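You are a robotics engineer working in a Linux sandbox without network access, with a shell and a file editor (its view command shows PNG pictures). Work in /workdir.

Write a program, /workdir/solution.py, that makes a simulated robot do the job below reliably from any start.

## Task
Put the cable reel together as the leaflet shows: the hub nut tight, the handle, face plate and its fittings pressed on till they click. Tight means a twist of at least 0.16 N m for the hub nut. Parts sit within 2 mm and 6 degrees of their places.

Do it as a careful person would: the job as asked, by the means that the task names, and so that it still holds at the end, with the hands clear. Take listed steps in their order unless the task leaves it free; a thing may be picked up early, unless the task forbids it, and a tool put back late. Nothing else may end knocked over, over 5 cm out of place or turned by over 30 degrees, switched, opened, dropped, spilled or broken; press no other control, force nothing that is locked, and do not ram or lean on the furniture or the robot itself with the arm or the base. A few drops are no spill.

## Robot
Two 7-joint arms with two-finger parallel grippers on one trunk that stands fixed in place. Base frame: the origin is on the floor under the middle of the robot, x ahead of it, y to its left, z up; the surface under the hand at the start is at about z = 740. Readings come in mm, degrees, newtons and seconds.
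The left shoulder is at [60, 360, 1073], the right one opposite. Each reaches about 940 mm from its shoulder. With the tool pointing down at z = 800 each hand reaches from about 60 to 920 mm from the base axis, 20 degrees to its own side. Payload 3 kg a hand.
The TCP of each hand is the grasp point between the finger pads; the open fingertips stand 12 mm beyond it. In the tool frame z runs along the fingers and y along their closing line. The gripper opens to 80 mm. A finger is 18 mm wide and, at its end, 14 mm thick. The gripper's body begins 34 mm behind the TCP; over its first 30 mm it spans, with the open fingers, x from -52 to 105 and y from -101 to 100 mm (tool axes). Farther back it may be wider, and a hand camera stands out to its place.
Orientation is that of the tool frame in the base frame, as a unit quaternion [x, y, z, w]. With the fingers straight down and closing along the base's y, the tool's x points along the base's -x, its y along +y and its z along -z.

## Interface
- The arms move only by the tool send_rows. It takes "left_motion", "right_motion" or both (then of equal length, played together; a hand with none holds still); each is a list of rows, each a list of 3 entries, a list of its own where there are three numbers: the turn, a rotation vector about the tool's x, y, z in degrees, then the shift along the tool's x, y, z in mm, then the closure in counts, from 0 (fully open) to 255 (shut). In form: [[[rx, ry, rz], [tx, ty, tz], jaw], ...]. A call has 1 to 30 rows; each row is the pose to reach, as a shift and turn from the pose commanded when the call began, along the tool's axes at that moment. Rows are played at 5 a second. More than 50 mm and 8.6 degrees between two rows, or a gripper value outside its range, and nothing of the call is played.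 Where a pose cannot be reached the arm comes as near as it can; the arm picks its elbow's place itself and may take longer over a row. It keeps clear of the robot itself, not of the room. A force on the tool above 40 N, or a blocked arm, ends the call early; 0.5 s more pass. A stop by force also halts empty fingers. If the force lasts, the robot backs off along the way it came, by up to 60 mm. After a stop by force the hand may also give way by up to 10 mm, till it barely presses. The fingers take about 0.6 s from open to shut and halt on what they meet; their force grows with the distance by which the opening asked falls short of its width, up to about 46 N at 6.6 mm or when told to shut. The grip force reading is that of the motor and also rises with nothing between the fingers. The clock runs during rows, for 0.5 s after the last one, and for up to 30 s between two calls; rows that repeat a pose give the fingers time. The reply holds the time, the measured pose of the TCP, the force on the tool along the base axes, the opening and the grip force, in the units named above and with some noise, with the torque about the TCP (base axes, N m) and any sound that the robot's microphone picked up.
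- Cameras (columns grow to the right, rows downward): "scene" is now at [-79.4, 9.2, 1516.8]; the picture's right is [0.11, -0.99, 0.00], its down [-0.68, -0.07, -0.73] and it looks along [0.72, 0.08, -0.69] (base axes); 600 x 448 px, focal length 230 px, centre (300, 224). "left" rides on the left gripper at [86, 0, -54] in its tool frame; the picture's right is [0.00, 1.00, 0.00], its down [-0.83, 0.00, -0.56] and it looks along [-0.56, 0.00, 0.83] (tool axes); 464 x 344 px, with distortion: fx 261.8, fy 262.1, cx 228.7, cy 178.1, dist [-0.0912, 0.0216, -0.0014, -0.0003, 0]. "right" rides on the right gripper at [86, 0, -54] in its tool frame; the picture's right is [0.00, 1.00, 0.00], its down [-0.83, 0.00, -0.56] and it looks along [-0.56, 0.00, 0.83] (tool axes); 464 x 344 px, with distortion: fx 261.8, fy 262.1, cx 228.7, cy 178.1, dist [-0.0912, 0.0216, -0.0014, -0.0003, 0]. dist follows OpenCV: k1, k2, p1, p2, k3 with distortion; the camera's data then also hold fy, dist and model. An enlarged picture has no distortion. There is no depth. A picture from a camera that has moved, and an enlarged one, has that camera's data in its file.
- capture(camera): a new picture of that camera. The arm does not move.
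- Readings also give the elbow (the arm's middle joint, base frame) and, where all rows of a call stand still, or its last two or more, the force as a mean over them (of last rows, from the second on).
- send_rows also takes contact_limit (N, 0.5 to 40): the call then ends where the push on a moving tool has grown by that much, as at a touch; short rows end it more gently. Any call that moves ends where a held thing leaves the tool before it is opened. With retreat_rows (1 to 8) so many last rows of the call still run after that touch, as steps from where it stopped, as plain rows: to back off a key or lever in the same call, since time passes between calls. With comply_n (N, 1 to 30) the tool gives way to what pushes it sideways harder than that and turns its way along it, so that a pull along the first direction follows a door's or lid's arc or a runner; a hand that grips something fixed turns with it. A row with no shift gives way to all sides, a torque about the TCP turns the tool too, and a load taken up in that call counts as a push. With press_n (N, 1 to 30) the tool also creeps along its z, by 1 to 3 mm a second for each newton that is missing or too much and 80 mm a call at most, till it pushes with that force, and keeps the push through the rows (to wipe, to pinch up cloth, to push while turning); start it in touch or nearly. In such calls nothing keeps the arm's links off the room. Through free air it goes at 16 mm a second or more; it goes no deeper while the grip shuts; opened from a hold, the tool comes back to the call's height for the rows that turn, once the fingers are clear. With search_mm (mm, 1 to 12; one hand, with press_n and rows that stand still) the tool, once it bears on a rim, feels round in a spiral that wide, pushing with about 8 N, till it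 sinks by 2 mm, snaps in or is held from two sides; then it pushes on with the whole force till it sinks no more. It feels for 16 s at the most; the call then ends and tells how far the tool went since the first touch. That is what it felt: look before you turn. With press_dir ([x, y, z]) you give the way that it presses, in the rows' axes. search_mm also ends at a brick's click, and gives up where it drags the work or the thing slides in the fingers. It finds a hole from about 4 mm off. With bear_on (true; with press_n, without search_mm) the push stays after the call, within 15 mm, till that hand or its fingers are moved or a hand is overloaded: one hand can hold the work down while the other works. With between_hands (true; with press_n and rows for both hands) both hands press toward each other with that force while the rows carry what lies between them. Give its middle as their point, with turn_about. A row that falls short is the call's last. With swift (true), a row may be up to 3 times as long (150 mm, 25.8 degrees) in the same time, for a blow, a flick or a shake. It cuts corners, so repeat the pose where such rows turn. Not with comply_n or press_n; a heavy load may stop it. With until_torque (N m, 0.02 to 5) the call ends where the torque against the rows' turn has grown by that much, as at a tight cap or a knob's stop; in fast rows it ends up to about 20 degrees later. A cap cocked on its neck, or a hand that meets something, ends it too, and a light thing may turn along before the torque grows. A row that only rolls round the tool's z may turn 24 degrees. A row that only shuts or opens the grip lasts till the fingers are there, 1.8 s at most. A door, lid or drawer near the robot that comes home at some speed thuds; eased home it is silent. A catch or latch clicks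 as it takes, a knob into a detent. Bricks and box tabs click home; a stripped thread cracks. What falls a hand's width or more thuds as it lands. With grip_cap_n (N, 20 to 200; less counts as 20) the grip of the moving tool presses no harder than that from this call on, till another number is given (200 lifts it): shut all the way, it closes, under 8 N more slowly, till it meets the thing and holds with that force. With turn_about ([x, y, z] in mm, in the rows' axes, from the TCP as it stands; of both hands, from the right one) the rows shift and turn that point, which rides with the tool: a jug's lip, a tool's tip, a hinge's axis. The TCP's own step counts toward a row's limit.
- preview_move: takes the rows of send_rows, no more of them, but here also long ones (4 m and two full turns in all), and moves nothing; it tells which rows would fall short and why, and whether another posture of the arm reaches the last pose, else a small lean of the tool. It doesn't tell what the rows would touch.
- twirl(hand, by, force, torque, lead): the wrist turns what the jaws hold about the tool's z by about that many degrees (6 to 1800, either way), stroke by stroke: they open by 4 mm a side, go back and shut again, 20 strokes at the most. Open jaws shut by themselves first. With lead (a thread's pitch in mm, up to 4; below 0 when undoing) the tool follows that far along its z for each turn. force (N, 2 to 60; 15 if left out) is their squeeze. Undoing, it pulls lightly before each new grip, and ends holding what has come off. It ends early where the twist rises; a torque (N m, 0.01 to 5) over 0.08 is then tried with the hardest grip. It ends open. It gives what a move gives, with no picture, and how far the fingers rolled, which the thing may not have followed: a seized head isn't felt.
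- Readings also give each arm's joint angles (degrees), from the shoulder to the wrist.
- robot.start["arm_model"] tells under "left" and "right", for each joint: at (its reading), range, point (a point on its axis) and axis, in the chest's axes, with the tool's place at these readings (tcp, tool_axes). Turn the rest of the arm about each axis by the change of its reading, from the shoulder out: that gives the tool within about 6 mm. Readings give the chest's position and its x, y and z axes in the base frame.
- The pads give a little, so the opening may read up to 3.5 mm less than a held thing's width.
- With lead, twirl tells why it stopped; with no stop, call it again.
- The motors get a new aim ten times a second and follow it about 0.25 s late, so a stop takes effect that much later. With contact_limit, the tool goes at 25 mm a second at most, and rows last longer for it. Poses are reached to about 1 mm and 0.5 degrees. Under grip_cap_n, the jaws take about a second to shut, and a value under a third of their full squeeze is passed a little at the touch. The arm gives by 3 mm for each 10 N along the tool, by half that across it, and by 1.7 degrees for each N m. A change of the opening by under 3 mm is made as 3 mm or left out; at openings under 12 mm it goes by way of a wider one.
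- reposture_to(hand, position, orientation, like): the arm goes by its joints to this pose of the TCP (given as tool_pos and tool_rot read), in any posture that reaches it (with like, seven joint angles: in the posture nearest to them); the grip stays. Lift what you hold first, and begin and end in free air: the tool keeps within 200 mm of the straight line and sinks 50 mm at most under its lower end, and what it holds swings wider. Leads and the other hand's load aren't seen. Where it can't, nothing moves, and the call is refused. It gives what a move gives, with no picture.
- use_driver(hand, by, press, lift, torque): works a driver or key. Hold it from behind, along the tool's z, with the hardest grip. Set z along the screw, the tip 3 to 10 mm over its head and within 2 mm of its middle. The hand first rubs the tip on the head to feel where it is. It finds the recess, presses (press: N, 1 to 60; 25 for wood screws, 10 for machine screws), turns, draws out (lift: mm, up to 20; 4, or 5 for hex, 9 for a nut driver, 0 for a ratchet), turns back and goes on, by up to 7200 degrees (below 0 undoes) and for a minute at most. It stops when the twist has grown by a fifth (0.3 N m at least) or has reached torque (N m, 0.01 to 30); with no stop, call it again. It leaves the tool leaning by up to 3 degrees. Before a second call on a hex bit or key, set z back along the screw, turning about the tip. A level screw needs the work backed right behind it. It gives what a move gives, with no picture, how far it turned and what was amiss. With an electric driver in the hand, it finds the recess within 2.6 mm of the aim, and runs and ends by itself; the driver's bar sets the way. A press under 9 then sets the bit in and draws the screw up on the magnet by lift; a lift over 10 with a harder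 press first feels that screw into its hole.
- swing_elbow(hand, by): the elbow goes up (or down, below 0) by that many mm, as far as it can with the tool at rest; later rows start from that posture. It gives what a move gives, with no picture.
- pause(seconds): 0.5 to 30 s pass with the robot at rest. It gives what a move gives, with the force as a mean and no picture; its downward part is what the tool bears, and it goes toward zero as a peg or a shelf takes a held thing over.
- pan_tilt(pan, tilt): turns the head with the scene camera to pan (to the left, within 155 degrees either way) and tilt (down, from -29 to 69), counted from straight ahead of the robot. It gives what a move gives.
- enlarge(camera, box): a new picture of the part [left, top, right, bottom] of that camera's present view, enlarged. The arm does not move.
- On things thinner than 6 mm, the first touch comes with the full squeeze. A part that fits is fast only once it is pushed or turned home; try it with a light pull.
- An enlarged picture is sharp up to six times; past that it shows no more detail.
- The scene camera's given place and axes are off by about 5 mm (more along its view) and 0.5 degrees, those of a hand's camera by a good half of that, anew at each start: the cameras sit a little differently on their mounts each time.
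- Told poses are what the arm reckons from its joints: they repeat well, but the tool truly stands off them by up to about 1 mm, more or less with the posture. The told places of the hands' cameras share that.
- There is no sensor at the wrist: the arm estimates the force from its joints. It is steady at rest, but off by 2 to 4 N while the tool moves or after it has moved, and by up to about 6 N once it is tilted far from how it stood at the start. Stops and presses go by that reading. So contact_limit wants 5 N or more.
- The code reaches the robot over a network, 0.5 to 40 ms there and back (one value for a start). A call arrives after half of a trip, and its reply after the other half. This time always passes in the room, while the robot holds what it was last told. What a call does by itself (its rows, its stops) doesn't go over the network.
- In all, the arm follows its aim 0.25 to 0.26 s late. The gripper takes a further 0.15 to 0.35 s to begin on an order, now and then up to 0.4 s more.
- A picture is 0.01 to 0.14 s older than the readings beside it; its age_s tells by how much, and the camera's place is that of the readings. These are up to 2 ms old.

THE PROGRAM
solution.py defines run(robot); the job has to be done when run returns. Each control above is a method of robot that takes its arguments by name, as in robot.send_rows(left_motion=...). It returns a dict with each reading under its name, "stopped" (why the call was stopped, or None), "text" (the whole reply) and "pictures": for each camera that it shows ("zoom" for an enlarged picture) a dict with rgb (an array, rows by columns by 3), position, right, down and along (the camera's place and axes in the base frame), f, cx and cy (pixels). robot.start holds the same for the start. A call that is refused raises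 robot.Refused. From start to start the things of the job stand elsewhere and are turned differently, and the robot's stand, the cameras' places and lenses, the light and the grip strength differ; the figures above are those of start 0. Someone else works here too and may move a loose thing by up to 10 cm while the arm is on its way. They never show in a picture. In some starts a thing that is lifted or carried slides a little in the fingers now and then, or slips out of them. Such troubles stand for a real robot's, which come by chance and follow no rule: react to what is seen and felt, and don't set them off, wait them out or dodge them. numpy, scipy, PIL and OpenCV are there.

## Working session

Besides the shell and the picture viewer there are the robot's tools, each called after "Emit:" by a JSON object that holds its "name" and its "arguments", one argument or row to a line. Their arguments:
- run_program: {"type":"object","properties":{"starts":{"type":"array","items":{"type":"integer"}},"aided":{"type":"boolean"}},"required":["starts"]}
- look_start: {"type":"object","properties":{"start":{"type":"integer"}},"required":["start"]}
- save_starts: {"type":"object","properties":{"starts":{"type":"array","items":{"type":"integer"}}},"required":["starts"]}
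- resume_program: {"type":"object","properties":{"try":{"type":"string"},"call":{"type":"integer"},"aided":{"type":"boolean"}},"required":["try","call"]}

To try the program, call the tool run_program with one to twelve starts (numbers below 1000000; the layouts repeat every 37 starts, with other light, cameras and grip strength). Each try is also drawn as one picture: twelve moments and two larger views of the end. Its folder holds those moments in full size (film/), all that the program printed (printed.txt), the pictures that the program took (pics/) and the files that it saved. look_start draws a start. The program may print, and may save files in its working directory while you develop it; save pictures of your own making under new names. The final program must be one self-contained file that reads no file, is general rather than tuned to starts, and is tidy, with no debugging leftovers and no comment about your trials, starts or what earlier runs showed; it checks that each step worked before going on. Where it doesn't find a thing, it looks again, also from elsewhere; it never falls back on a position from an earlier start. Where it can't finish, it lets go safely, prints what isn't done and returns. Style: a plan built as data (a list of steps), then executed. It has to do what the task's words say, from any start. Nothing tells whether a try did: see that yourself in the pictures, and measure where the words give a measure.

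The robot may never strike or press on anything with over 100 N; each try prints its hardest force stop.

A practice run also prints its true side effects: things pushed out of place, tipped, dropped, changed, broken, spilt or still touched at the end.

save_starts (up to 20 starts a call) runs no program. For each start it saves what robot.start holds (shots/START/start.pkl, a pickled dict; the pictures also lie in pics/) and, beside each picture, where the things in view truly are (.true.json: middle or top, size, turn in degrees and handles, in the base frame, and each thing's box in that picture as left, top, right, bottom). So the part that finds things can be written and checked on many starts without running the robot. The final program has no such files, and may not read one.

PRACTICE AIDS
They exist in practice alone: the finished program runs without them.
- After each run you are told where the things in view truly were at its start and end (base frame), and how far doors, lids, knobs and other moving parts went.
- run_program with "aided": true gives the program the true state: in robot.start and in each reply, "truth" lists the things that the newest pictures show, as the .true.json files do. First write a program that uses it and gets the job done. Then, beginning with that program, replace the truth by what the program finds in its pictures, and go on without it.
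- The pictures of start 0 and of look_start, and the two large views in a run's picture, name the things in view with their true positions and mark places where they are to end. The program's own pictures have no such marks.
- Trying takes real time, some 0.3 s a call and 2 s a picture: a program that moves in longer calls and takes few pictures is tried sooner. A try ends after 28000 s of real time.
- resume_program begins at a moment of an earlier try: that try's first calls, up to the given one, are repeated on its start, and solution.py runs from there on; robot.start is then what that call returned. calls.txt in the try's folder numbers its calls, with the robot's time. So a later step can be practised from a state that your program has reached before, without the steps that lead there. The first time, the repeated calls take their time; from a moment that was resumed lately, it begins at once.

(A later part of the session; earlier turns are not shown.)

Emit:
{"name": "run_program", "arguments": {
  "starts": [39,81,74,76,84,86,89,90,91,92,93,111]
}}

```text
start 39: the program ran to its end; ended at 1161 s after 630 calls; force stops 0; side effects: none; picture: runs/033_start39/film.png
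truly, at the start (base frame, mm): reel shell middle [801.0, 120.0, 775.0], turned -90.0 degrees; lead guide middle [609.0, 254.0, 770.0], turned 21.0 degrees; nylon washer middle [567.0, 417.0, 752.0], turned 177.0 degrees; nylon washer middle [615.0, 200.0, 753.0], turned -90.0 degrees; winding drum middle [884.0, 397.0, 768.0], turned 106.0 degrees; carrying handle middle [625.0, 498.0, 758.0], turned -5.0 degrees; hub nut middle [614.0, 22.0, 756.0], turned -111.0 degrees; face plate middle [836.0, -99.0, 762.0], turned 87.0 degrees; socket module middle [592.0, 128.0, 761.0], turned -62.0 degrees; reset cap middle [686.0, -72.0, 754.0], turned -141.0 degrees; pilot lens middle [661.0, -262.0, 754.0], turned 42.0 degrees; winding peg middle [616.0, -68.0, 756.0], turned -71.0 degrees; winding peg middle [692.0, -146.0, 756.0], turned 1.0 degrees; winding peg middle [591.0, -230.0, 756.0], turned 6.0 degrees; lifeboat middle [725.0, -430.0, 746.0], turned -90.0 degrees; grey work board middle [750.0, 120.0, 744.0], turned -90.0 degrees
truly, at the end (base frame, mm): reel shell middle [746.0, 123.0, 775.0], turned 163.0 degrees; lead guide middle [658.0, 140.0, 779.0], turned -17.0 degrees; nylon washer middle [744.0, 114.0, 779.0], turned -35.0 degrees; nylon washer middle [744.0, 114.0, 762.0], turned 150.0 degrees; winding drum middle [743.0, 114.0, 785.0], turned -26.0 degrees; carrying handle middle [780.0, 231.0, 775.0], turned 163.0 degrees; hub nut middle [744.0, 114.0, 791.0], turned -173.0 degrees; face plate middle [743.0, 114.0, 810.0], turned 163.0 degrees; socket module middle [743.0, 114.0, 818.0], turned 163.0 degrees; reset cap middle [785.0, 78.0, 820.0], turned -84.0 degrees; winding peg middle [814.0, 130.0, 827.0], turned 0.0 degrees; winding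 peg middle [693.0, 167.0, 827.0], turned -107.0 degrees; lifeboat middle [725.0, -500.0, 746.0], turned -90.0 degrees; lifeboat middle [725.0, -430.0, 746.0], turned -90.0 degrees
bring the shell within reach: the fingers met something over the reel shell
The cable reel is put together.

start 81: the program ran to its end; ended at 1280 s after 713 calls; force stops 0; side effects: none; picture: runs/033_start81/film.png
truly, at the start (base frame, mm): reel shell middle [795.0, 87.0, 775.0], turned 97.0 degrees; lead guide middle [587.0, 296.0, 770.0], turned 77.0 degrees; nylon washer middle [524.0, 358.0, 753.0], turned 160.0 degrees; nylon washer middle [576.0, 143.0, 753.0], turned -146.0 degrees; winding drum middle [830.0, 323.0, 768.0], turned -26.0 degrees; carrying handle middle [622.0, 423.0, 758.0], turned 124.0 degrees; hub nut middle [530.0, 52.0, 756.0], turned -154.0 degrees; face plate middle [760.0, -180.0, 762.0], turned -90.0 degrees; socket module middle [582.0, -76.0, 761.0], turned 167.0 degrees; reset cap middle [615.0, -180.0, 754.0], turned -90.0 degrees; pilot lens middle [637.0, -216.0, 754.0], turned 8.0 degrees; winding peg middle [513.0, -195.0, 747.0], turned 180.0 degrees; winding peg middle [585.0, -234.0, 756.0], turned -29.0 degrees; winding peg middle [588.0, -306.0, 756.0], turned -10.0 degrees; grey work board middle [700.0, 70.0, 744.0], turned -90.0 degrees; lifeboat middle [675.0, -480.0, 746.0], turned -90.0 degrees
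truly, at the end (base frame, mm): reel shell middle [686.0, 50.0, 775.0], turned 156.0 degrees; lead guide middle [600.0, 78.0, 779.0], turned 156.0 degrees; nylon washer middle [682.0, 41.0, 779.0], turned 128.0 degrees; nylon washer middle [682.0, 42.0, 762.0], turned -153.0 degrees; winding drum middle [682.0, 41.0, 785.0], turned -50.0 degrees; carrying handle middle [733.0, 153.0, 775.0], turned 156.0 degrees; hub nut middle [682.0, 41.0, 791.0], turned -134.0 degrees; face plate middle [682.0, 41.0, 810.0], turned 154.0 degrees; socket module middle [682.0, 41.0, 818.0], turned 154.0 degrees; reset cap middle [717.0, 0.0, 820.0], turned -99.0 degrees; pilot lens middle [627.0, 43.0, 820.0], turned -18.0 degrees; winding peg middle [650.0, -24.0, 827.0], turned 57.0 degrees; winding peg middle [754.0, 47.0, 827.0], turned 80.0 degrees; winding peg middle [640.0, 101.0, 827.0], turned 141.0 degrees; lifeboat middle [675.0, -480.0, 746.0], turned -90.0 degrees; lifeboat middle [675.0, -550.0, 746.0], turned -90.0 degrees
fit the winding drum: the winding drum slipped out of the fingers
fit the winding peg: the winding peg slipped out of the fingers
fit the winding peg: the winding peg slipped out of the fingers
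The cable reel is put together.

start 74: the program ran to its end; ended at 1144 s after 601 calls; force stops 0; side effects: none; picture: runs/033_start74/film.png
truly, at the start (base frame, mm): reel shell middle [800.0, 208.0, 775.0], turned 109.0 degrees; lead guide middle [632.0, 385.0, 770.0], turned -90.0 degrees; nylon washer middle [621.0, 336.0, 753.0], turned -23.0 degrees; nylon washer middle [595.0, 251.0, 753.0], turned 37.0 degrees; winding drum middle [813.0, 456.0, 768.0], turned 0.0 degrees; carrying handle middle [637.0, 551.0, 758.0], turned -105.0 degrees; hub nut middle [594.0, 126.0, 756.0], turned -147.0 degrees; face plate middle [809.0, -79.0, 762.0], turned -90.0 degrees; socket module middle [629.0, 61.0, 761.0], turned 0.0 degrees; reset cap middle [671.0, -54.0, 754.0], turned 51.0 degrees; pilot lens middle [765.0, -207.0, 754.0], turned -88.0 degrees; winding peg middle [555.0, -120.0, 752.0], turned -163.0 degrees; winding peg middle [656.0, -118.0, 756.0], turned -39.0 degrees; winding peg middle [603.0, -227.0, 756.0], turned 155.0 degrees; grey work board middle [748.0, 170.0, 744.0], turned -90.0 degrees; lifeboat middle [725.0, -380.0, 746.0], turned -90.0 degrees
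truly, at the end (base frame, mm): reel shell middle [638.0, 208.0, 775.0], turned 164.0 degrees; lead guide middle [549.0, 224.0, 779.0], turned -16.0 degrees; nylon washer middle [635.0, 199.0, 762.0], turned -23.0 degrees; nylon washer middle [635.0, 199.0, 779.0], turned 48.0 degrees; winding drum middle [635.0, 199.0, 785.0], turned -24.0 degrees; carrying handle middle [669.0, 317.0, 775.0], turned 164.0 degrees; hub nut middle [635.0, 199.0, 791.0], turned -47.0 degrees; face plate middle [635.0, 199.0, 810.0], turned 164.0 degrees; socket module middle [635.0, 199.0, 818.0], turned 164.0 degrees; pilot lens middle [581.0, 191.0, 820.0], turned -101.0 degrees; winding peg middle [615.0, 129.0, 827.0], turned 138.0 degrees; winding peg middle [584.0, 251.0, 827.0], turned 55.0 degrees; radar mast middle [725.0, -520.0, 758.0], turned -90.0 degrees; lifeboat middle [725.0, -450.0, 746.0], turned -90.0 degrees
The cable reel is put together.

start 76: the program ran to its end; ended at 1216 s after 660 calls; force stops 0; side effects: none; picture: runs/033_start76/film.png
truly, at the start (base frame, mm): reel shell middle [800.0, 120.0, 775.0], turned -90.0 degrees; lead guide middle [609.0, 254.0, 770.0], turned 21.0 degrees; nylon washer middle [567.0, 417.0, 752.0], turned 177.0 degrees; nylon washer middle [615.0, 200.0, 753.0], turned -90.0 degrees; winding drum middle [884.0, 397.0, 768.0], turned 107.0 degrees; carrying handle middle [625.0, 498.0, 758.0], turned -5.0 degrees; hub nut middle [614.0, 22.0, 756.0], turned -111.0 degrees; face plate middle [836.0, -99.0, 762.0], turned 87.0 degrees; socket module middle [592.0, 128.0, 761.0], turned -62.0 degrees; reset cap middle [686.0, -72.0, 754.0], turned -141.0 degrees; pilot lens middle [661.0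, -262.0, 754.0], turned 42.0 degrees; winding peg middle [616.0, -68.0, 756.0], turned -71.0 degrees; winding peg middle [692.0, -146.0, 756.0], turned 1.0 degrees; winding peg middle [591.0, -230.0, 756.0], turned 6.0 degrees; grey work board middle [750.0, 120.0, 744.0], turned -90.0 degrees; lifeboat middle [725.0, -430.0, 746.0], turned -90.0 degrees
truly, at the end (base frame, mm): reel shell middle [730.0, 111.0, 775.0], turned 176.0 degrees; lead guide middle [640.0, 108.0, 779.0], turned -4.0 degrees; nylon washer middle [730.0, 101.0, 779.0], turned 62.0 degrees; nylon washer middle [730.0, 102.0, 762.0], turned -177.0 degrees; winding drum middle [730.0, 101.0, 785.0], turned -24.0 degrees; carrying handle middle [737.0, 224.0, 775.0], turned 176.0 degrees; hub nut middle [730.0, 102.0, 791.0], turned -144.0 degrees; face plate middle [730.0, 101.0, 810.0], turned 176.0 degrees; socket module middle [730.0, 101.0, 818.0], turned 176.0 degrees; reset cap middle [778.0, 75.0, 820.0], turned -172.0 degrees; pilot lens middle [678.0, 83.0, 820.0], turned 41.0 degrees; winding peg middle [795.0, 133.0, 827.0], turned -137.0 degrees; winding peg middle [669.0, 142.0, 827.0], turned -140.0 degrees; winding peg middle [724.0, 28.0, 827.0], turned -66.0 degrees; lifeboat middle [725.0, -500.0, 746.0], turned -90.0 degrees; lifeboat middle [725.0, -430.0, 746.0], turned -90.0 degrees
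fit the reset cap: the fingers shut at 0.0 mm on the reset cap, not at 16.0 mm
The cable reel is put together.

start 84: the program ran to its end; ended at 1192 s after 668 calls; force stops 0; side effects: none; picture: runs/033_start84/film.png
truly, at the start (base frame, mm): reel shell middle [800.0, 170.0, 775.0], turned -90.0 degrees; lead guide middle [635.0, 385.0, 770.0], turned -90.0 degrees; nylon washer middle [615.0, 320.0, 753.0], turned -90.0 degrees; nylon washer middle [639.0, 251.0, 753.0], turned -143.0 degrees; winding drum middle [864.0, 463.0, 768.0], turned -172.0 degrees; carrying handle middle [634.0, 469.0, 758.0], turned -144.0 degrees; hub nut middle [609.0, 144.0, 756.0], turned 65.0 degrees; face plate middle [859.0, -79.0, 762.0], turned -95.0 degrees; socket module middle [630.0, 5.0, 761.0], turned -90.0 degrees; reset cap middle [715.0, 39.0, 754.0], turned -150.0 degrees; pilot lens middle [732.0, -175.0, 754.0], turned 173.0 degrees; winding peg middle [564.0, -88.0, 753.0], turned -177.0 degrees; winding peg middle [610.0, -132.0, 761.0], turned -90.0 degrees; winding peg middle [638.0, -178.0, 756.0], turned 60.0 degrees
truly, at the end (base frame, mm): reel shell middle [679.0, 172.0, 775.0], turned -94.0 degrees; lead guide middle [683.0, 82.0, 779.0], turned -94.0 degrees; nylon washer middle [688.0, 172.0, 779.0], turned -20.0 degrees; nylon washer middle [689.0, 172.0, 762.0], turned -76.0 degrees; winding drum middle [688.0, 172.0, 785.0], turned -57.0 degrees; carrying handle middle [566.0, 179.0, 775.0], turned -93.0 degrees; hub nut middle [688.0, 172.0, 791.0], turned 155.0 degrees; face plate middle [688.0, 172.0, 810.0], turned -93.0 degrees; socket module middle [688.0, 172.0, 818.0], turned -94.0 degrees;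 reset cap middle [713.0, 220.0, 820.0], turned -170.0 degrees; pilot lens middle [707.0, 120.0, 820.0], turned -37.0 degrees; winding peg middle [655.0, 237.0, 827.0], turned -124.0 degrees; winding peg middle [761.0, 167.0, 827.0], turned -75.0 degrees; winding peg middle [648.0, 111.0, 827.0], turned -47.0 degrees; radar mast middle [725.0, -520.0, 758.0], turned -90.0 degrees; lifeboat middle [725.0, -450.0, 746.0], turned -90.0 degrees
fit the pilot lens: the pilot lens slipped out of the fingers
The cable reel is put together.

start 86: the program ran to its end; ended at 1220 s after 656 calls; force stops 0; side effects: none; picture: runs/033_start86/film.png
truly, at the start (base frame, mm): reel shell middle [601.0, 120.0, 775.0], turned -90.0 degrees; lead guide middle [383.0, 341.0, 770.0], turned -78.0 degrees; nylon washer middle [366.0, 493.0, 752.0], turned -82.0 degrees; nylon washer middle [382.0, 158.0, 753.0], turned -109.0 degrees; winding drum middle [607.0, 441.0, 768.0], turned -15.0 degrees; carrying handle middle [407.0, 431.0, 758.0], turned -3.0 degrees; hub nut middle [394.0, -140.0, 756.0], turned -174.0 degrees; face plate middle [623.0, -124.0, 762.0], turned -118.0 degrees; socket module middle [430.0, -45.0, 761.0], turned -90.0 degrees; reset cap middle [465.0, -130.0, 754.0], turned -90.0 degrees; pilot lens middle [465.0, -185.0, 754.0], turned -90.0 degrees; winding peg middle [359.0, -204.0, 747.0], turned -175.0 degrees; winding peg middle [478.0, -298.0, 747.0], turned 50.0 degrees; winding peg middle [396.0, -303.0, 747.0], turned 143.0 degrees; lifeboat middle [525.0, -430.0, 746.0], turned -90.0 degrees; cabin block middle [625.0, -435.0, 747.0], turned -90.0 degrees
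truly, at the end (base frame, mm): reel shell middle [602.0, 118.0, 775.0], turned -91.0 degrees; lead guide middle [610.0, 28.0, 779.0], turned -91.0 degrees; nylon washer middle [611.0, 118.0, 779.0], turned -126.0 degrees; nylon washer middle [611.0, 118.0, 762.0], turned -109.0 degrees; winding drum middle [611.0, 118.0, 785.0], turned -111.0 degrees; carrying handle middle [488.0, 120.0, 775.0], turned -91.0 degrees; hub nut middle [611.0, 118.0, 791.0], turned -141.0 degrees; face plate middle [611.0, 118.0, 810.0], turned -91.0 degrees; socket module middle [611.0, 118.0, 818.0], turned -91.0 degrees; reset cap middle [634.0, 168.0, 820.0], turned -130.0 degrees; winding peg middle [684.0, 117.0, 827.0], turned 176.0 degrees; lifeboat middle [525.0, -500.0, 746.0], turned -90.0 degrees; lifeboat middle [525.0, -430.0, 746.0], turned -90.0 degrees; radar mast middle [525.0, -570.0, 758.0], turned -90.0 degrees; cabin block middle [625.0, -435.0, 747.0], turned -90.0 degrees; model hull middle [615.0, -694.0, 802.0], turned -90.0 degrees
fit the winding peg: the fingers met something over the winding peg
The cable reel is put together.

start 89: the program ran to its end; ended at 2168 s after 787 calls; force stops 0; side effects: none; picture: runs/033_start89/film.png
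truly, at the start (base frame, mm): reel shell middle [784.0, 12.0, 775.0], turned -60.0 degrees; lead guide middle [582.0, 58.0, 770.0], turned 176.0 degrees; nylon washer middle [528.0, 117.0, 753.0], turned -42.0 degrees; nylon washer middle [521.0, 51.0, 753.0], turned 21.0 degrees; winding drum middle [778.0, 282.0, 768.0], turned 48.0 degrees; carrying handle middle [586.0, 354.0, 758.0], turned -73.0 degrees; hub nut middle [540.0, -70.0, 756.0], turned 29.0 degrees; face plate middle [784.0, -251.0, 762.0], turned 4.0 degrees; socket module middle [540.0, -185.0, 761.0], turned -104.0 degrees; reset cap middle [635.0, -271.0, 754.0], turned -150.0 degrees; pilot lens middle [611.0, -416.0, 754.0], turned 139.0 degrees; winding peg middle [552.0, -116.0, 756.0], turned -89.0 degrees; winding peg middle [626.0, -367.0, 756.0], turned 20.0 degrees; winding peg middle [574.0, -456.0, 747.0], turned -31.0 degrees; grey work board middle [700.0, -30.0, 744.0], turned -90.0 degrees; lifeboat middle [675.0, -580.0, 746.0], turned -90.0 degrees
truly, at the end (base frame, mm): reel shell middle [719.0, -43.0, 775.0], turned -157.0 degrees; lead guide middle [582.0, 58.0, 770.0], turned 176.0 degrees; nylon washer middle [528.0, 117.0, 753.0], turned -42.0 degrees; nylon washer middle [521.0, 51.0, 753.0], turned 21.0 degrees; winding drum middle [778.0, 282.0, 768.0], turned 48.0 degrees; carrying handle middle [673.0, 67.0, 773.0], turned -157.0 degrees; hub nut middle [540.0, -70.0, 756.0], turned 29.0 degrees; face plate middle [784.0, -251.0, 762.0], turned 4.0 degrees; socket module middle [540.0, -185.0, 761.0], turned -104.0 degrees; reset cap middle [635.0, -271.0, 754.0], turned -150.0 degrees; pilot lens middle [611.0, -416.0, 754.0], turned 139.0 degrees;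 winding peg middle [554.0, -116.0, 756.0], turned 1.0 degrees; winding peg middle [627.0, -368.0, 756.0], turned -70.0 degrees; winding peg middle [574.0, -456.0, 747.0], turned -31.0 degrees; lifeboat middle [675.0, -580.0, 746.0], turned -90.0 degrees; lifeboat middle [675.0, -650.0, 746.0], turned -90.0 degrees
bring the shell within reach: the fingers met something over the reel shell
fit the carrying handle: the carrying handle slipped out of the fingers
fit the carrying handle: the carrying handle isn't to be seen
fit the carrying handle: the carrying handle isn't to be seen
fit the carrying handle: the carrying handle isn't to be seen
fit the carrying handle: the carrying handle isn't to be seen
fit the carrying handle: the carrying handle isn't to be seen
fit the carrying handle: the carrying handle isn't to be seen
fit the carrying handle: the carrying handle isn't to be seen
Not done: fit the carrying handle; fit the lead guide; fit the nylon washer; fit the winding drum; fit the nylon washer; fit the hub nut; tighten the hub nut; bring the shell within reach; fit the face plate; fit the socket module; fit the reset cap; fit the pilot lens; fit the winding peg; fit the winding peg; fit the winding peg; turn the face plate's label toward the handle; make sure that all clips hold

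start 90: the program ran to its end; ended at 1233 s after 669 calls; force stops 0; side effects: none; picture: runs/033_start90/film.png
truly, at the start (base frame, mm): reel shell middle [772.0, 103.0, 775.0], turned 96.0 degrees; lead guide middle [556.0, 329.0, 770.0], turned 169.0 degrees; nylon washer middle [533.0, 219.0, 753.0], turned -179.0 degrees; nylon washer middle [529.0, 147.0, 753.0], turned -134.0 degrees; winding drum middle [828.0, 427.0, 768.0], turned -110.0 degrees; carrying handle middle [584.0, 449.0, 758.0], turned 117.0 degrees; hub nut middle [590.0, 53.0, 756.0], turned -122.0 degrees; face plate middle [760.0, -130.0, 762.0], turned -90.0 degrees; socket module middle [543.0, -63.0, 761.0], turned -34.0 degrees; reset cap middle [617.0, -87.0, 754.0], turned -95.0 degrees; pilot lens middle [621.0, -303.0, 745.0], turned 70.0 degrees; winding peg middle [525.0, 22.0, 756.0], turned 2.0 degrees; winding peg middle [628.0, -158.0, 756.0], turned -84.0 degrees; winding peg middle [552.0, -301.0, 747.0], turned -54.0 degrees; grey work board middle [700.0, 120.0, 744.0], turned -90.0 degrees
truly, at the end (base frame, mm): reel shell middle [603.0, 185.0, 775.0], turned 141.0 degrees; lead guide middle [527.0, 234.0, 779.0], turned 141.0 degrees; nylon washer middle [597.0, 178.0, 779.0], turned 159.0 degrees; nylon washer middle [597.0, 178.0, 762.0], turned -146.0 degrees; winding drum middle [597.0, 178.0, 785.0], turned -123.0 degrees; carrying handle middle [674.0, 274.0, 775.0], turned 141.0 degrees; hub nut middle [597.0, 178.0, 791.0], turned -155.0 degrees; face plate middle [597.0, 178.0, 810.0], turned 141.0 degrees; socket module middle [597.0, 178.0, 818.0], turned 141.0 degrees; reset cap middle [622.0, 129.0, 820.0], turned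 14.0 degrees; pilot lens middle [544.0, 192.0, 820.0], turned -43.0 degrees; winding peg middle [571.0, 246.0, 827.0], turned 101.0 degrees; winding peg middle [551.0, 121.0, 827.0], turned -31.0 degrees; lifeboat middle [675.0, -500.0, 746.0], turned -90.0 degrees; lifeboat middle [675.0, -430.0, 746.0], turned -90.0 degrees; radar mast middle [675.0, -570.0, 758.0], turned -90.0 degrees
The cable reel is put together.

start 91: the program ran to its end; ended at 1308 s after 712 calls; force stops 1, the hardest at 40 N; side effects: none; picture: runs/033_start91/film.png
truly, at the start (base frame, mm): reel shell middle [751.0, -30.0, 775.0], turned -90.0 degrees; lead guide middle [554.0, 112.0, 770.0], turned -95.0 degrees; nylon washer middle [567.0, 68.0, 753.0], turned -9.0 degrees; nylon washer middle [522.0, -24.0, 753.0], turned -59.0 degrees; winding drum middle [739.0, 248.0, 768.0], turned 113.0 degrees; carrying handle middle [549.0, 301.0, 758.0], turned -75.0 degrees; hub nut middle [556.0, -91.0, 756.0], turned -23.0 degrees; face plate middle [743.0, -238.0, 762.0], turned 0.0 degrees; socket module middle [549.0, -287.0, 761.0], turned -74.0 degrees; reset cap middle [615.0, -280.0, 754.0], turned -90.0 degrees; pilot lens middle [769.0, -382.0, 754.0], turned 75.0 degrees; winding peg middle [528.0, -404.0, 756.0], turned 1.0 degrees; winding peg middle [670.0, -419.0, 756.0], turned -74.0 degrees; winding peg middle [604.0, -443.0, 747.0], turned -72.0 degrees; grey work board middle [700.0, -30.0, 744.0], turned -90.0 degrees; lifeboat middle [675.0, -580.0, 746.0], turned -90.0 degrees
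truly, at the end (base frame, mm): reel shell middle [703.0, -18.0, 775.0], turned -159.0 degrees; lead guide middle [622.0, -59.0, 779.0], turned -159.0 degrees; nylon washer middle [706.0, -27.0, 762.0], turned -6.0 degrees; nylon washer middle [706.0, -28.0, 779.0], turned -37.0 degrees; winding drum middle [706.0, -28.0, 785.0], turned 104.0 degrees; carrying handle middle [663.0, 88.0, 775.0], turned -159.0 degrees; hub nut middle [706.0, -27.0, 791.0], turned -33.0 degrees; face plate middle [706.0, -28.0, 810.0], turned -160.0 degrees; socket module middle [706.0, -28.0, 818.0], turned -160.0 degrees; reset cap middle [761.0, -31.0, 820.0], turned 172.0 degrees; pilot lens middle [667.0, -66.0, 820.0], turned 96.0 degrees; winding peg middle [753.0, 29.0, 827.0], turned -158.0 degrees; winding peg middle [732.0, -96.0, 827.0], turned -94.0 degrees; winding peg middle [634.0, -16.0, 827.0], turned -151.0 degrees; lifeboat middle [675.0, -580.0, 746.0], turned -90.0 degrees; lifeboat middle [675.0, -650.0, 746.0], turned -90.0 degrees
fit the socket module: the socket module slipped out of the fingers
fit the winding peg: the right hand was stopped: stopped in row 3 (right hand): the held thing left the tool; the commanded pose is now the measured one
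fit the winding peg: the fingers shut at 0.0 mm on the winding peg, not at 24.0 mm
fit the winding peg: the winding peg slipped out of the fingers
The cable reel is put together.

start 92: the program ran to its end; ended at 1416 s after 742 calls; force stops 0; side effects: none; picture: runs/033_start92/film.png
truly, at the start (base frame, mm): reel shell middle [745.0, 79.0, 775.0], turned 174.0 degrees; lead guide middle [501.0, 304.0, 770.0], turned 93.0 degrees; nylon washer middle [489.0, 226.0, 753.0], turned 12.0 degrees; nylon washer middle [467.0, 126.0, 752.0], turned -104.0 degrees; winding drum middle [720.0, 367.0, 768.0], turned 61.0 degrees; carrying handle middle [529.0, 468.0, 759.0], turned 149.0 degrees; hub nut middle [495.0, 38.0, 756.0], turned 147.0 degrees; face plate middle [746.0, -171.0, 762.0], turned -81.0 degrees; socket module middle [492.0, -131.0, 761.0], turned 0.0 degrees; reset cap middle [582.0, -121.0, 754.0], turned 119.0 degrees; pilot lens middle [655.0, -321.0, 754.0], turned 136.0 degrees; winding peg middle [522.0, -17.0, 756.0], turned -42.0 degrees; winding peg middle [586.0, -327.0, 756.0], turned -121.0 degrees; winding peg middle [511.0, -361.0, 747.0], turned -60.0 degrees; grey work board middle [651.0, 71.0, 744.0], turned -90.0 degrees; reel leaflet middle [983.0, 117.0, 873.0], turned -90.0 degrees
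truly, at the end (base frame, mm): reel shell middle [685.0, 59.0, 775.0], turned 174.0 degrees; lead guide middle [594.0, 60.0, 779.0], turned -6.0 degrees; winding drum middle [683.0, 49.0, 785.0], turned 36.0 degrees; carrying handle middle [697.0, 172.0, 775.0], turned 174.0 degrees; hub nut middle [684.0, 49.0, 791.0], turned 119.0 degrees; face plate middle [683.0, 49.0, 810.0], turned 176.0 degrees; socket module middle [683.0, 49.0, 818.0], turned 176.0 degrees; reset cap middle [731.0, 24.0, 820.0], turned 162.0 degrees; winding peg middle [749.0, 81.0, 827.0], turned -95.0 degrees; winding peg middle [678.0, -24.0, 827.0], turned -112.0 degrees; winding peg middle [623.0, 90.0, 827.0], turned 55.0 degrees; lifeboat middle [625.0, -480.0, 746.0], turned -90.0 degrees; lifeboat middle [625.0, -550.0, 746.0], turned -90.0 degrees; radar mast middle [625.0, -620.0, 758.0], turned -90.0 degrees; cabin block middle [725.0, -485.0, 747.0], turned -90.0 degrees
fit the face plate: the face plate slipped out of the fingers
The cable reel is put together.

start 93: the program ran to its end; ended at 1111 s after 608 calls; force stops 0; side effects: none; picture: runs/033_start93/film.png
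truly, at the start (base frame, mm): reel shell middle [819.0, 93.0, 775.0], turned -110.0 degrees; lead guide middle [592.0, 248.0, 770.0], turned 84.0 degrees; nylon washer middle [579.0, 177.0, 753.0], turned -43.0 degrees; nylon washer middle [605.0, -32.0, 753.0], turned 176.0 degrees; winding drum middle [805.0, 407.0, 768.0], turned -53.0 degrees; carrying handle middle [628.0, 438.0, 758.0], turned -82.0 degrees; hub nut middle [619.0, 41.0, 756.0], turned 82.0 degrees; face plate middle [844.0, -161.0, 762.0], turned 168.0 degrees; socket module middle [606.0, -110.0, 761.0], turned 127.0 degrees; reset cap middle [700.0, -62.0, 754.0], turned 72.0 degrees; pilot lens middle [758.0, -314.0, 754.0], turned 153.0 degrees; winding peg middle [558.0, -260.0, 751.0], turned 140.0 degrees; winding peg middle [671.0, -338.0, 747.0], turned -93.0 degrees; winding peg middle [623.0, -260.0, 756.0], turned 68.0 degrees; lifeboat middle [725.0, -480.0, 746.0], turned -90.0 degrees; grey work board middle [750.0, 70.0, 744.0], turned -90.0 degrees
truly, at the end (base frame, mm): reel shell middle [657.0, 138.0, 775.0], turned -150.0 degrees; lead guide middle [584.0, 85.0, 779.0], turned 30.0 degrees; nylon washer middle [662.0, 129.0, 779.0], turned -55.0 degrees; nylon washer middle [662.0, 130.0, 762.0], turned -167.0 degrees; winding drum middle [662.0, 129.0, 785.0], turned -73.0 degrees; carrying handle middle [600.0, 236.0, 775.0], turned -149.0 degrees; hub nut middle [662.0, 130.0, 791.0], turned 70.0 degrees; face plate middle [662.0, 129.0, 810.0], turned -148.0 degrees; socket module middle [662.0, 129.0, 818.0], turned -148.0 degrees; reset cap middle [716.0, 138.0, 820.0], turned 113.0 degrees; pilot lens middle [632.0, 84.0, 820.0], turned -179.0 degrees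; winding peg middle [701.0, 68.0, 827.0], turned -176.0 degrees; winding peg middle [696.0, 194.0, 827.0], turned 91.0 degrees; lifeboat middle [725.0, -480.0, 746.0], turned -90.0 degrees
The cable reel is put together.

start 111: the program ran to its end; ended at 1170 s after 621 calls; force stops 0; side effects: none; picture: runs/033_start111/film.png
truly, at the start (base frame, mm): reel shell middle [800.0, 207.0, 775.0], turned 109.0 degrees; lead guide middle [633.0, 385.0, 770.0], turned -90.0 degrees; nylon washer middle [621.0, 336.0, 753.0], turned -23.0 degrees; nylon washer middle [595.0, 250.0, 753.0], turned 37.0 degrees; winding drum middle [813.0, 455.0, 768.0], turned 0.0 degrees; carrying handle middle [638.0, 550.0, 758.0], turned -105.0 degrees; hub nut middle [594.0, 125.0, 756.0], turned -147.0 degrees; face plate middle [809.0, -80.0, 762.0], turned -90.0 degrees; socket module middle [629.0, 61.0, 761.0], turned 0.0 degrees; reset cap middle [671.0, -54.0, 754.0], turned 51.0 degrees; pilot lens middle [765.0, -207.0, 754.0], turned -88.0 degrees; winding peg middle [555.0, -120.0, 752.0], turned -164.0 degrees; winding peg middle [656.0, -119.0, 756.0], turned -39.0 degrees; winding peg middle [603.0, -227.0, 756.0], turned 155.0 degrees; lifeboat middle [725.0, -380.0, 746.0], turned -90.0 degrees; grey work board middle [748.0, 170.0, 744.0], turned -90.0 degrees
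truly, at the end (base frame, mm): reel shell middle [638.0, 211.0, 775.0], turned 178.0 degrees; lead guide middle [548.0, 205.0, 779.0], turned 178.0 degrees; nylon washer middle [638.0, 201.0, 762.0], turned -25.0 degrees; nylon washer middle [638.0, 201.0, 779.0], turned 52.0 degrees; winding drum middle [638.0, 201.0, 785.0], turned 9.0 degrees; carrying handle middle [643.0, 324.0, 775.0], turned 177.0 degrees; hub nut middle [638.0, 201.0, 791.0], turned -47.0 degrees; face plate middle [638.0, 201.0, 810.0], turned 177.0 degrees; socket module middle [638.0, 201.0, 818.0], turned 177.0 degrees; reset cap middle [686.0, 177.0, 820.0], turned 68.0 degrees; pilot lens middle [586.0, 182.0, 820.0], turned -90.0 degrees; winding peg middle [634.0, 129.0, 827.0], turned 126.0 degrees; winding peg middle [576.0, 241.0, 827.0], turned 88.0 degrees; radar mast middle [725.0, -520.0, 758.0], turned -90.0 degrees; lifeboat middle [725.0, -450.0, 746.0], turned -90.0 degrees
The cable reel is put together.
```

```bash
cd /workdir; sed -n '/STEP bring/,$p' runs/033_start89/dev.log | cut -c1-210 | head -60; ls runs/033_start89/film
```

```text
[32 t36] STEP bring the shell within reach cpu 51
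[35 t69]   see reel shell  0.69/1352 [0.1 1.  0.4] [ 0.1 -0.   0.1] v005
[35 t69]  better [792.   16.5] ('reel shell', 'right', np.float64(0.1), array([712. , -63.5]), -105)
[38 t78]   see reel shell  0.77/1089 [ 0.6 -0.3  0.5] [ 0.  -0.1  0. ] v006
[41 t83]     send_rows r {'contact_limit': 7} stopped in row 5 (right hand): TOUCH  [713.9 -28.7 814.4] F [0.5 0.4 1.5] Mz 0.12 gap 14.1
bring the shell within reach: the fingers met something over the reel shell
[48 t96]   see reel shell  0.05/1341 [ 2.7 -3.4 -0. ] [-0.  -0.  13.4] v007
[58 t107]   search reel shell  1s 0.68 [747.7  60.  775. ] tilt 0 head -16 yaw -57 []
[61 t112]   see reel shell  0.70/1339 [0.3 0.6 0.4] [-0.   0.  -0.2] v008
[64 t115]   see reel shell  0.70/1339 [-0.4 -0.3 -0. ] [-0.   0.1 -0. ] v009
[64 t115]  better [755.4  65.3] ('reel shell', 'right', np.float64(0.1), array([715.4, -54.7]), -105)
[69 t128]   see reel shell  0.76/1061 [1.1 0.4 0.6] [ 0.  -0.1  0.3] v010
[73 t135]   grip 5.4 [-1.8 -0.1  1.6]
[81 t148]   see reel shell  0.80/1340 [ 5.4  2.7 -0.4] [-0.1  0.1  5.7] v011
[81 t148] STEP fit the carrying handle cpu 67
[89 t163]   search carrying handle things 0s 0.69 [586.  353.9 757.8] tilt 1 head -166 yaw -73 ['v012', 'v013']
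[89 t163]   inspected carrying handle True [585.5 354.  756.8] [585.9 353.9 758. ] tilt 0
[89 t163]  take carrying handle left price 0.9 last True width 15.7 lean 10 10 [585.9 353.9 758. ] [674.3  60.8 766.3]
[92 t167]   see carrying handle  0.62/450 [-0.3  0.2  0.1] [-0. -0.  0.] v014
[96 t173]   grip 16.2 [1.1 0.6 1.1]
[99 t179]     send_rows l  stopped in row 16 (left hand): the held thing left the tool  [667.4  76.7 819.9] F [1.3 1.  1.7] Mz -0.01 gap 0.0
fit the carrying handle: the carrying handle slipped out of the fingers
[107 t194]   see reel shell  0.61/1338 [-0.3  0.  -0.1] [ 0.1 -0.  -0. ] v015
[113 t203]   search carrying handle things 1s 0.24 [672.   68.1 786.5] tilt 3 head -44 yaw -157 ['v016', 'v017']
[113 t203]   inspected carrying handle False [673.9  61.2 774.8] [673.9  61.2 774.8] tilt 0
[121 t208]   search carrying handle  3s 0.29 [694.2  75.8 757.9] tilt 0 head 118 yaw -157 []
[129 t217]   search carrying handle  2s 0.30 [667.   78.8 757.9] tilt 0 head -42 yaw -156 []
[129 t217]   search carrying handle things 5s 0.48 [672.4  66.3 760.4] tilt 7 head 123 yaw -156 []
[135 t234]   search carrying handle things 1s 0.33 [672.4  67.5 778.6] tilt 8 head 122 yaw -155 ['v022', 'v023']
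[135 t234]   inspected carrying handle False [672.4  66.3 760.4] [672.4  66.3 760.4] tilt 7
[135 t234]   search carrying handle anyhow 164s 0.48 [653.4  69.4 784.8] tilt 27 head 157 yaw -150 []
[141 t273]   search carrying handle things 1s 0.24 [650.9  72.2 754.4] tilt 2 head -152 yaw -156 ['v026', 'v027']
[141 t273]   inspected carrying handle False [653.4  69.4 784.8] [653.4  69.4 784.8] tilt 27
[141 t273]   search carrying handle anyhow 157s 0.44 [640.7  65.4 788.5] tilt 25 head 74 yaw -162 []
[147 t309]   search carrying handle things 1s 0.24 [647.9  70.9 755.9] tilt 3 head -176 yaw -156 ['v030', 'v031']
[147 t309]   inspected carrying handle False [640.7  65.4 788.5] [640.7  65.4 788.5] tilt 25
[155 t314]   search carrying handle  4s 0.30 [694.9  75.4 757.9] tilt 0 head -105 yaw -157 []
[165 t326]   search carrying handle  5s 0.29 [668.6  77.5 758. ] tilt 0 head 127 yaw -157 []
[175 t340]   search carrying handle  4s 0.32 [544.5 296.3 758. ] tilt 0 head 11 yaw -90 []
[185 t353]   search carrying handle  4s 0.23 [ 521.2 -366.1  758.1] tilt 5 head -86 yaw -105 []
[195 t365]   search carrying handle  4s 0.34 [692.5  74.6 757.9] tilt 0 head -112 yaw -157 []
[205 t376]   search carrying handle  4s 0.24 [569.4 -29.6 758. ] tilt 0 head 172 yaw -1 []
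[205 t376]   search carrying handle things 44s 0.57 [673.2  65.9 758. ] tilt 6 head -167 yaw -152 []
[212 t416]   search carrying handle things 1s 0.23 [681.2  56.3 808.1] tilt 3 head -179 yaw -6 ['v040', 'v041']
[212 t416]   inspected carrying handle False [673.2  65.9 758. ] [673.2  65.9 758. ] tilt 6
[212 t416]   search carrying handle  29s 0.34 [692.5  74.6 757.9] tilt 0 head -112 yaw -157 []
[218 t453]   search carrying handle things 1s 0.20 [687.3  88.9 755.2] tilt 4 head -77 yaw -157 ['v044', 'v045']
[218 t453]   inspected carrying handle False [692.5  74.6 757.9] [692.5  74.6 757.9] tilt 0
[218 t453]   search carrying handle things 44s 0.57 [673.2  65.9 758. ] tilt 6 head -167 yaw -152 []
[224 t489]   search carrying handle things 1s 0.23 [671.5  70.8 783.5] tilt 3 head 118 yaw -157 ['v048', 'v049']
[224 t489]   inspected carrying handle False [673.2  65.9 758. ] [673.2  65.9 758. ] tilt 6
[224 t489]   search carrying handle  28s 0.23 [ 521.2 -366.1  758.1] tilt 5 head -86 yaw -105 []
[224 t489]   search carrying handle things 40s 0.57 [673.2  65.9 758. ] tilt 6 head -167 yaw -152 []
[230 t525]   search carrying handle things 0s 0.23 [668.   65.9 776.3] tilt 8 head 101 yaw -155 ['v054', 'v055']
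[230 t525]   inspected carrying handle False [673.2  65.9 758. ] [673.2  65.9 758. ] tilt 6
[230 t525]   search carrying handle  28s 0.23 [ 521.2 -366.1  758.1] tilt 5 head -86 yaw -105 []
fit the carrying handle: the carrying handle isn't to be seen
[238 t568]   see reel shell  0.80/1341 [0.7 0.2 0.3] [ 0.  -0.1  0. ] v058
[248 t577]   search carrying handle  4s 0.25 [667.8  78.7 758. ] tilt 0 head 130 yaw 31 []
[258 t589]   search carrying handle  5s 0.30 [668.3  77.5 758. ] tilt 0 head 17 yaw -156 []
00_0s.png
01_68s.png
02_111s.png
03_167s.png
04_268s.png
05_447s.png
06_586s.png
07_861s.png
08_1272s.png
09_1575s.png
10_1893s.png
11_2168s.png
```

```bash
cd /workdir; cat src/k_eyes.py
```

```text
# ---------------------------------------------------------------- looking

# Least scores of a part that shows beyond doubt, of one that was searched for, and of one that was expected there.
PLAIN, FOUND, SEEN = 0.55, 0.45, 0.3
TILES = [(left, top, left + 232, top + 172) for left in (0, 116, 232) for top in (0, 110)]
STATIONS = [(-135, 225, 320), (-90, 110, 290), (-170, 330, 350)]    # of the left hand's surveys, from the board's middle


class Eyes:
    """Finds the board and the parts, and keeps the bench's record of them true."""

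    def __init__(self, link, bench, mover):
        self.link, self.bench, self.mover, self.refuted = link, bench, mover, []

    def view(self, hand, points, pad, part):
        """A close view of some points of a part by the hand's camera."""
        hand.rest()
        camera = hand.pose @ hand.mount
        local = place(inverse(camera), points)
        picture = self.link.enlarge(hand.side, np.vstack([local + (pad, pad, 0), local - (pad, pad, 0)]))
        blockers = self.bench.blockers(part, *self.bench.riders(part))
        return View(picture, camera, [(fingers(round(hand.gap)), hand.pose), *blockers], hand.tint)

    def panorama(self, hand, tool):
        """A wide view by the hand's camera from a pose of the tool."""
        self.mover.use(hand)
        hand.set_jaw(80)
        self.mover.travel(hand, tool)
        hand.rest()
        pictures = [self.link.zoom(hand.side, tile) for tile in TILES]
        view = stitched(pictures, hand.pose @ hand.mount, [(fingers(80), hand.pose)])
        view.tint = hand.tint = tint_of(view, self.bench.board)
        return view

    def stations(self):
        """Hands and poses for views of the whole board."""
        return [(hand, self.bench.board @ tool_pose(np.multiply(station, (1, hand.sign, 1))))
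                for station in STATIONS for hand in self.mover.hands]

    def stations_near(self, point):
        """Hands and poses for views around a point: aslant, and from straight above."""
        options = [self.mover.planner.best_tool(sighting((*point[:2], BOARD_TOP), distance, leans), 80, (), self.mover.active)
                   for distance, leans in ((330, (0, 5)), (300, (25, 35)))]
        return [(hand, tool) for price, hand, tool in options if np.isfinite(price)]

    def calibrate(self, hand):
        """Find how the camera sits on its hand, from its view of the finger pads over the mat."""
        best = Fit(np.eye(4))
        for x, y, yaw in ((-110, 150, -90), (-60, 230, -40), (-110, 60, -130)):
            self.mover.travel(hand, self.bench.board @ tool_pose((x, hand.sign * y, 150), hand.sign * yaw), gap=42)
            hand.rest()
            pads, views = finger_pads(hand.gap), []
            for side in SIDES:
                local = place(inverse(CAMERA_MOUNT), pads.creases[side * pads.creases[:, 1] > 0, :3])
                views.append(View(self.link.enlarge(hand.side, np.vstack([local + (9, 9, 0), local - (9, 9, 0)])), CAMERA_MOUNT))
            for offset in lattice((-4, 0, 4), (-4, 0, 4), (-6, 0, 6)) @ CAMERA_MOUNT[:3, :3].T:
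                result = fit(pads, shift(*offset), views, (2.5, 2.5, 5, 0.3, 0.3, 0.3), 2.5, np.eye(4), CAMERA_MOUNT)
                if result.score > best.score:
                    best = fit(pads, result.pose, views, (2.5, 2.5, 5, 0.3, 0.3, 0.3), 0.8, np.eye(4), CAMERA_MOUNT)
                    best.score = max(best.score, result.score)
            if best.score > 0.5:
                break
        hand.mount = inverse(best.pose) @ CAMERA_MOUNT

    def find_board(self):
        """Find the board from the head, then closely from both hands; returns the hands' views."""
        for hand in self.mover.hands:
            self.mover.park(hand)
        for pan, tilt, box in ((5, 46, (130, 97, 470, 351)), (15, 42, (70, 52, 530, 396)), (-10, 50, (70, 52, 530, 396))):
            self.link.call("pan_tilt", pan=pan, tilt=tilt)
            picture = self.link.zoom("scene", box)
            camera = shift(*picture["position"])
            camera[:3, :3] = np.transpose([picture[axis] for axis in ("right", "down", "along")])
            rough, views = board_in(View(picture, trued(camera))), []
            if rough.score > 0.1:
                self.bench.board = rough.pose
                for hand, tool in self.stations()[:2]:
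                    self.calibrate(hand)
                    views.append(self.panorama(hand, tool))
                close = board_near(rough.pose, views)
                if close.score > 0.25:
                    self.bench.board = close.pose
                    return views
        raise Setback("the work board isn't to be seen")

    def take_stock(self, views, kinds, least=FOUND, lie=ON_BENCH, around=None):
        """Search the views for one more part of each of the kinds; returns those that show."""
        bench, scans, found = self.bench, [Scan(view) for view in views], []
        for kind in kinds:
            for scan in scans:
                scan.allow_for(bench.blockers(), keep_surfaces=lie is not ON_BENCH)
            spots = spots_on(bench, kind)
            if around is not None:
                spots = spots[np.linalg.norm((spots - around)[:, :2], axis=1) < 100 + kind.solid.radius]
            for middle, radius in ([(part.middle, kind.solid.radius) for part in bench.parts if part.kind is kind]
                                   + [(middle, 12) for other, middle in self.refuted if other is kind]):
                spots = spots[np.linalg.norm((spots - middle)[:, :2], axis=1) > radius]
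            result = search(kind, scans, bench, bench.relief(), spots, lie)
            if result.score > least:
                is_plain = slack_of(kind, result.pose, bench) is FLAT and result.score > PLAIN and kind is not WINDING_PEG
                found.append(Part(kind, result.pose, is_sure=is_plain and lie is ON_BENCH))
                bench.parts.append(found[-1])
        return found

    def survey(self):
        """Find the board and all parts, from further places as long as some don't show."""
        self.bench.parts.clear()
        views, stations = self.find_board(), self.stations()[2:]
        self.take_stock(views, self.bench.missing(), PLAIN)
        while True:
            for part in self.take_stock(views, self.bench.missing(), SEEN):
                self.make_sure(part)
            if not stations or not self.bench.missing():
                return
            views = [self.panorama(*stations.pop(0))]

    def find(self, kind, seat=None):
        """Look for a part whose place isn't known, until one of the guesses proves true."""
        is_found = any(self.make_sure(part) for part in self.guesses(kind, seat))
        self.bench.last_seen.pop(kind, None)
        if not is_found:
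            self.refuted.clear()
            raise Setback(f"the {kind.name} isn't to be seen")

    def guesses(self, kind, seat):
        """Where a part may be: in its seat if it was lost near that, around where it was, elsewhere, on top of things."""
        last, views = self.bench.last_seen.pop(kind, None), []
        if last is not None:
            if seat is not None and norm((last - seat[:3, 3])[:2]) < 70:
                self.bench.parts.append(Part(kind, seat))
                yield self.bench.parts[-1]
                self.refuted.clear()
            for hand, tool in self.stations_near(last):
                views.append(self.panorama(hand, tool))
                yield from self.take_stock(views[-1:], [kind])
            for lie in (ON_THINGS, ANYHOW, ANYHOW):
                yield from self.take_stock(views, [kind], SEEN, lie, last)
        for hand, tool in self.stations():
            views.append(self.panorama(hand, tool))
            yield from self.take_stock(views[-1:], [kind])
        for lie in 3 * (ON_THINGS, ON_BENCH):
            yield from self.take_stock(views, [kind], SEEN, lie)

    def refute(self, part):
        """Strike off a part that isn't where it seemed to be."""
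        self.refuted.append((part.kind, part.middle))
        self.bench.lose(part)

    def find_reel(self, shell):
        """Find the reel anew, by the topmost of its large parts."""
        bench, members = self.bench, self.bench.joined_to(shell)
        top = [part for kind in (FACE_PLATE, WINDING_DRUM, REEL_SHELL) for part in members if part.kind is kind][0]
        stand = Relief(bench.board, [])
        stand.heights += top.pose[2, 3] - shell.pose[2, 3]
        for hand, tool in self.stations():
            scan = Scan(self.panorama(hand, tool))
            result = search(top.kind, [scan], bench, stand, spots_on(bench, top.kind), Lie(top.pose[2, 3] + 3))
            if result.score > FOUND - 0.05:
                shell.seen_at(result.pose @ inverse(top.pose) @ shell.pose)
                if top.kind is WINDING_DRUM:
                    scan.allow_for(bench.blockers(shell), keep_surfaces=True)
                    shell.seen_at(best_fit(REEL_SHELL, shell.pose, [scan.source], FLAT, 3, scan).pose)
                return

    def make_sure(self, part):
        """Inspect a part as long as it isn't well known how it lies; returns whether it is there."""
        return all(part.is_sure or self.inspect(part) for _ in range(3))

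    def inspect(self, part):
        """See how a loose part lies, from two sides; returns whether it is there."""
        bench, kind, views = self.bench, part.kind, []
        distance = 135 + kind.solid.radius
        price, hand, *tools = self.mover.planner.viewpoints(part, part.middle, distance, self.mover.active)
        if not np.isfinite(price):
            self.refute(part)
            return False
        for tool in sorted(tools, key=lambda pose: norm(turn_between(hand.pose, pose))):
            self.mover.travel(hand, tool, gap=60)
            views.append(self.view(hand, [part.middle], kind.solid.radius + 14, part))
        if bench.overhang(part.middle).max() > -kind.solid.radius - 10:
            edges = [view.shrunk(0.5) for view in views]
            for view in edges:
                view.blockers.append((kind.solid, part.pose))
            bench.board = fit(BOARD, bench.board, edges, (1, 1, 0.01, 0.01, 0.01, 0.02), 2.5).pose
        spots = part.middle + lattice(np.arange(-12, 13, 2), np.arange(-12, 13, 2), [0])
        scans = [Scan(view, distance) for view in views]
        results = [search(kind, scans, bench, bench.relief(part), spots, ON_THINGS, views),
                   best_fit(kind, part.pose, views, LOOSE, 4, scans[0])]
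        if kind.is_round and kind is not WINDING_DRUM:
            results.append(search_freely(kind, scans, part.middle))
        results = [fit(kind.solid, result.pose, views, LOOSE, 0.8) for result in results]
        result = max((result for result in results if bench.has_room_for(part, result.pose)),
                     key=lambda result: result.score, default=Fit(part.pose))
        if result.score < kind.proof or not any(view.shows(kind.paint, place(result.pose, kind.solid.core)) for view in views):
            self.refute(part)
            return False
        part.is_sure = norm(place(result.pose, kind.solid.middle) - part.middle) < 15
        pose = righted(kind, result.pose, views)
        part.placing = bench.settled(kind, pose if pose is result.pose else fit(kind.solid, pose, views, LOOSE, 4).pose, 4)
        return True

    def refit(self, part, view, slack, reach, axes=np.eye(4)):
        """A fit of a part near its known pose, with a wider search if that is poor."""
        shape = self.bench.shape(part)

        def best_of(anchors, known=None):
            fits = [(fit(shape, anchor, [view], slack, reach, axes=axes), anchor) for anchor in anchors]
            return max(fits + ([known] if known else []), key=lambda pair: pair[0].evidence + 12 * (pair is known))

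        best = best_of([part.pose])
        if best[0].score < 0.5 and part.holder is None:
            best = best_of([shift(*(1.7 * reach * compass(angle))) @ part.pose for angle in range(0, 360, 45)], best)
        if part.kind.twists:
            best = best_of([moved_to(part.pose, best[0].pose[:3, 3]) @ rot_z(angle) for angle in part.kind.twists], best)
        result = fit(shape, best[0].pose, [view], slack, 0.7, best[1], axes)
        return Fit(righted(part.kind, result.pose, [view]), result.score, result.points)

    def look(self, hand, part, slack, reach=2.5):
        """Correct a part's pose by a close view; returns whether it is there."""
        points = place(part.pose, part.kind.solid.creases[:, :3])
        result = self.refit(part, self.view(hand, points, 3 + reach, part), slack, reach)
        if result.score > SEEN and result.points > 30:
            part.seen_at(result.pose)
        return result.score > SEEN and result.points > 30

    def look_in_hand(self, hand, part):
        """Find how the part sits in the fingers; returns whether that could be seen."""
        view = self.view(hand, place(part.pose, part.kind.solid.creases[:, :3]), 7, part)
        result = self.refit(part, view, (1, 1, 1, 1.5, 1.5, 1.5), 1.5, hand.pose)
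        if result.score < 0.45:
            known = part.placing
            for x, z, turn in lattice((-4, 0, 4), (-3, 0, 3, 7), (-10, 0, 10)):
                part.placing = shift(x, 0, z + PAD_CENTRE) @ rot_y(turn) @ shift(z=-PAD_CENTRE) @ known
                other = fit(part.kind.solid, part.pose, [view], (3, 1, 3, 2, 6, 2), 2.5, axes=hand.pose)
                result = other if other.score > result.score + 0.08 else result
            part.placing = known
        if result.score > SEEN:
            part.seen_at(righted(part.kind, result.pose, [view]))
        return result.score > SEEN
```

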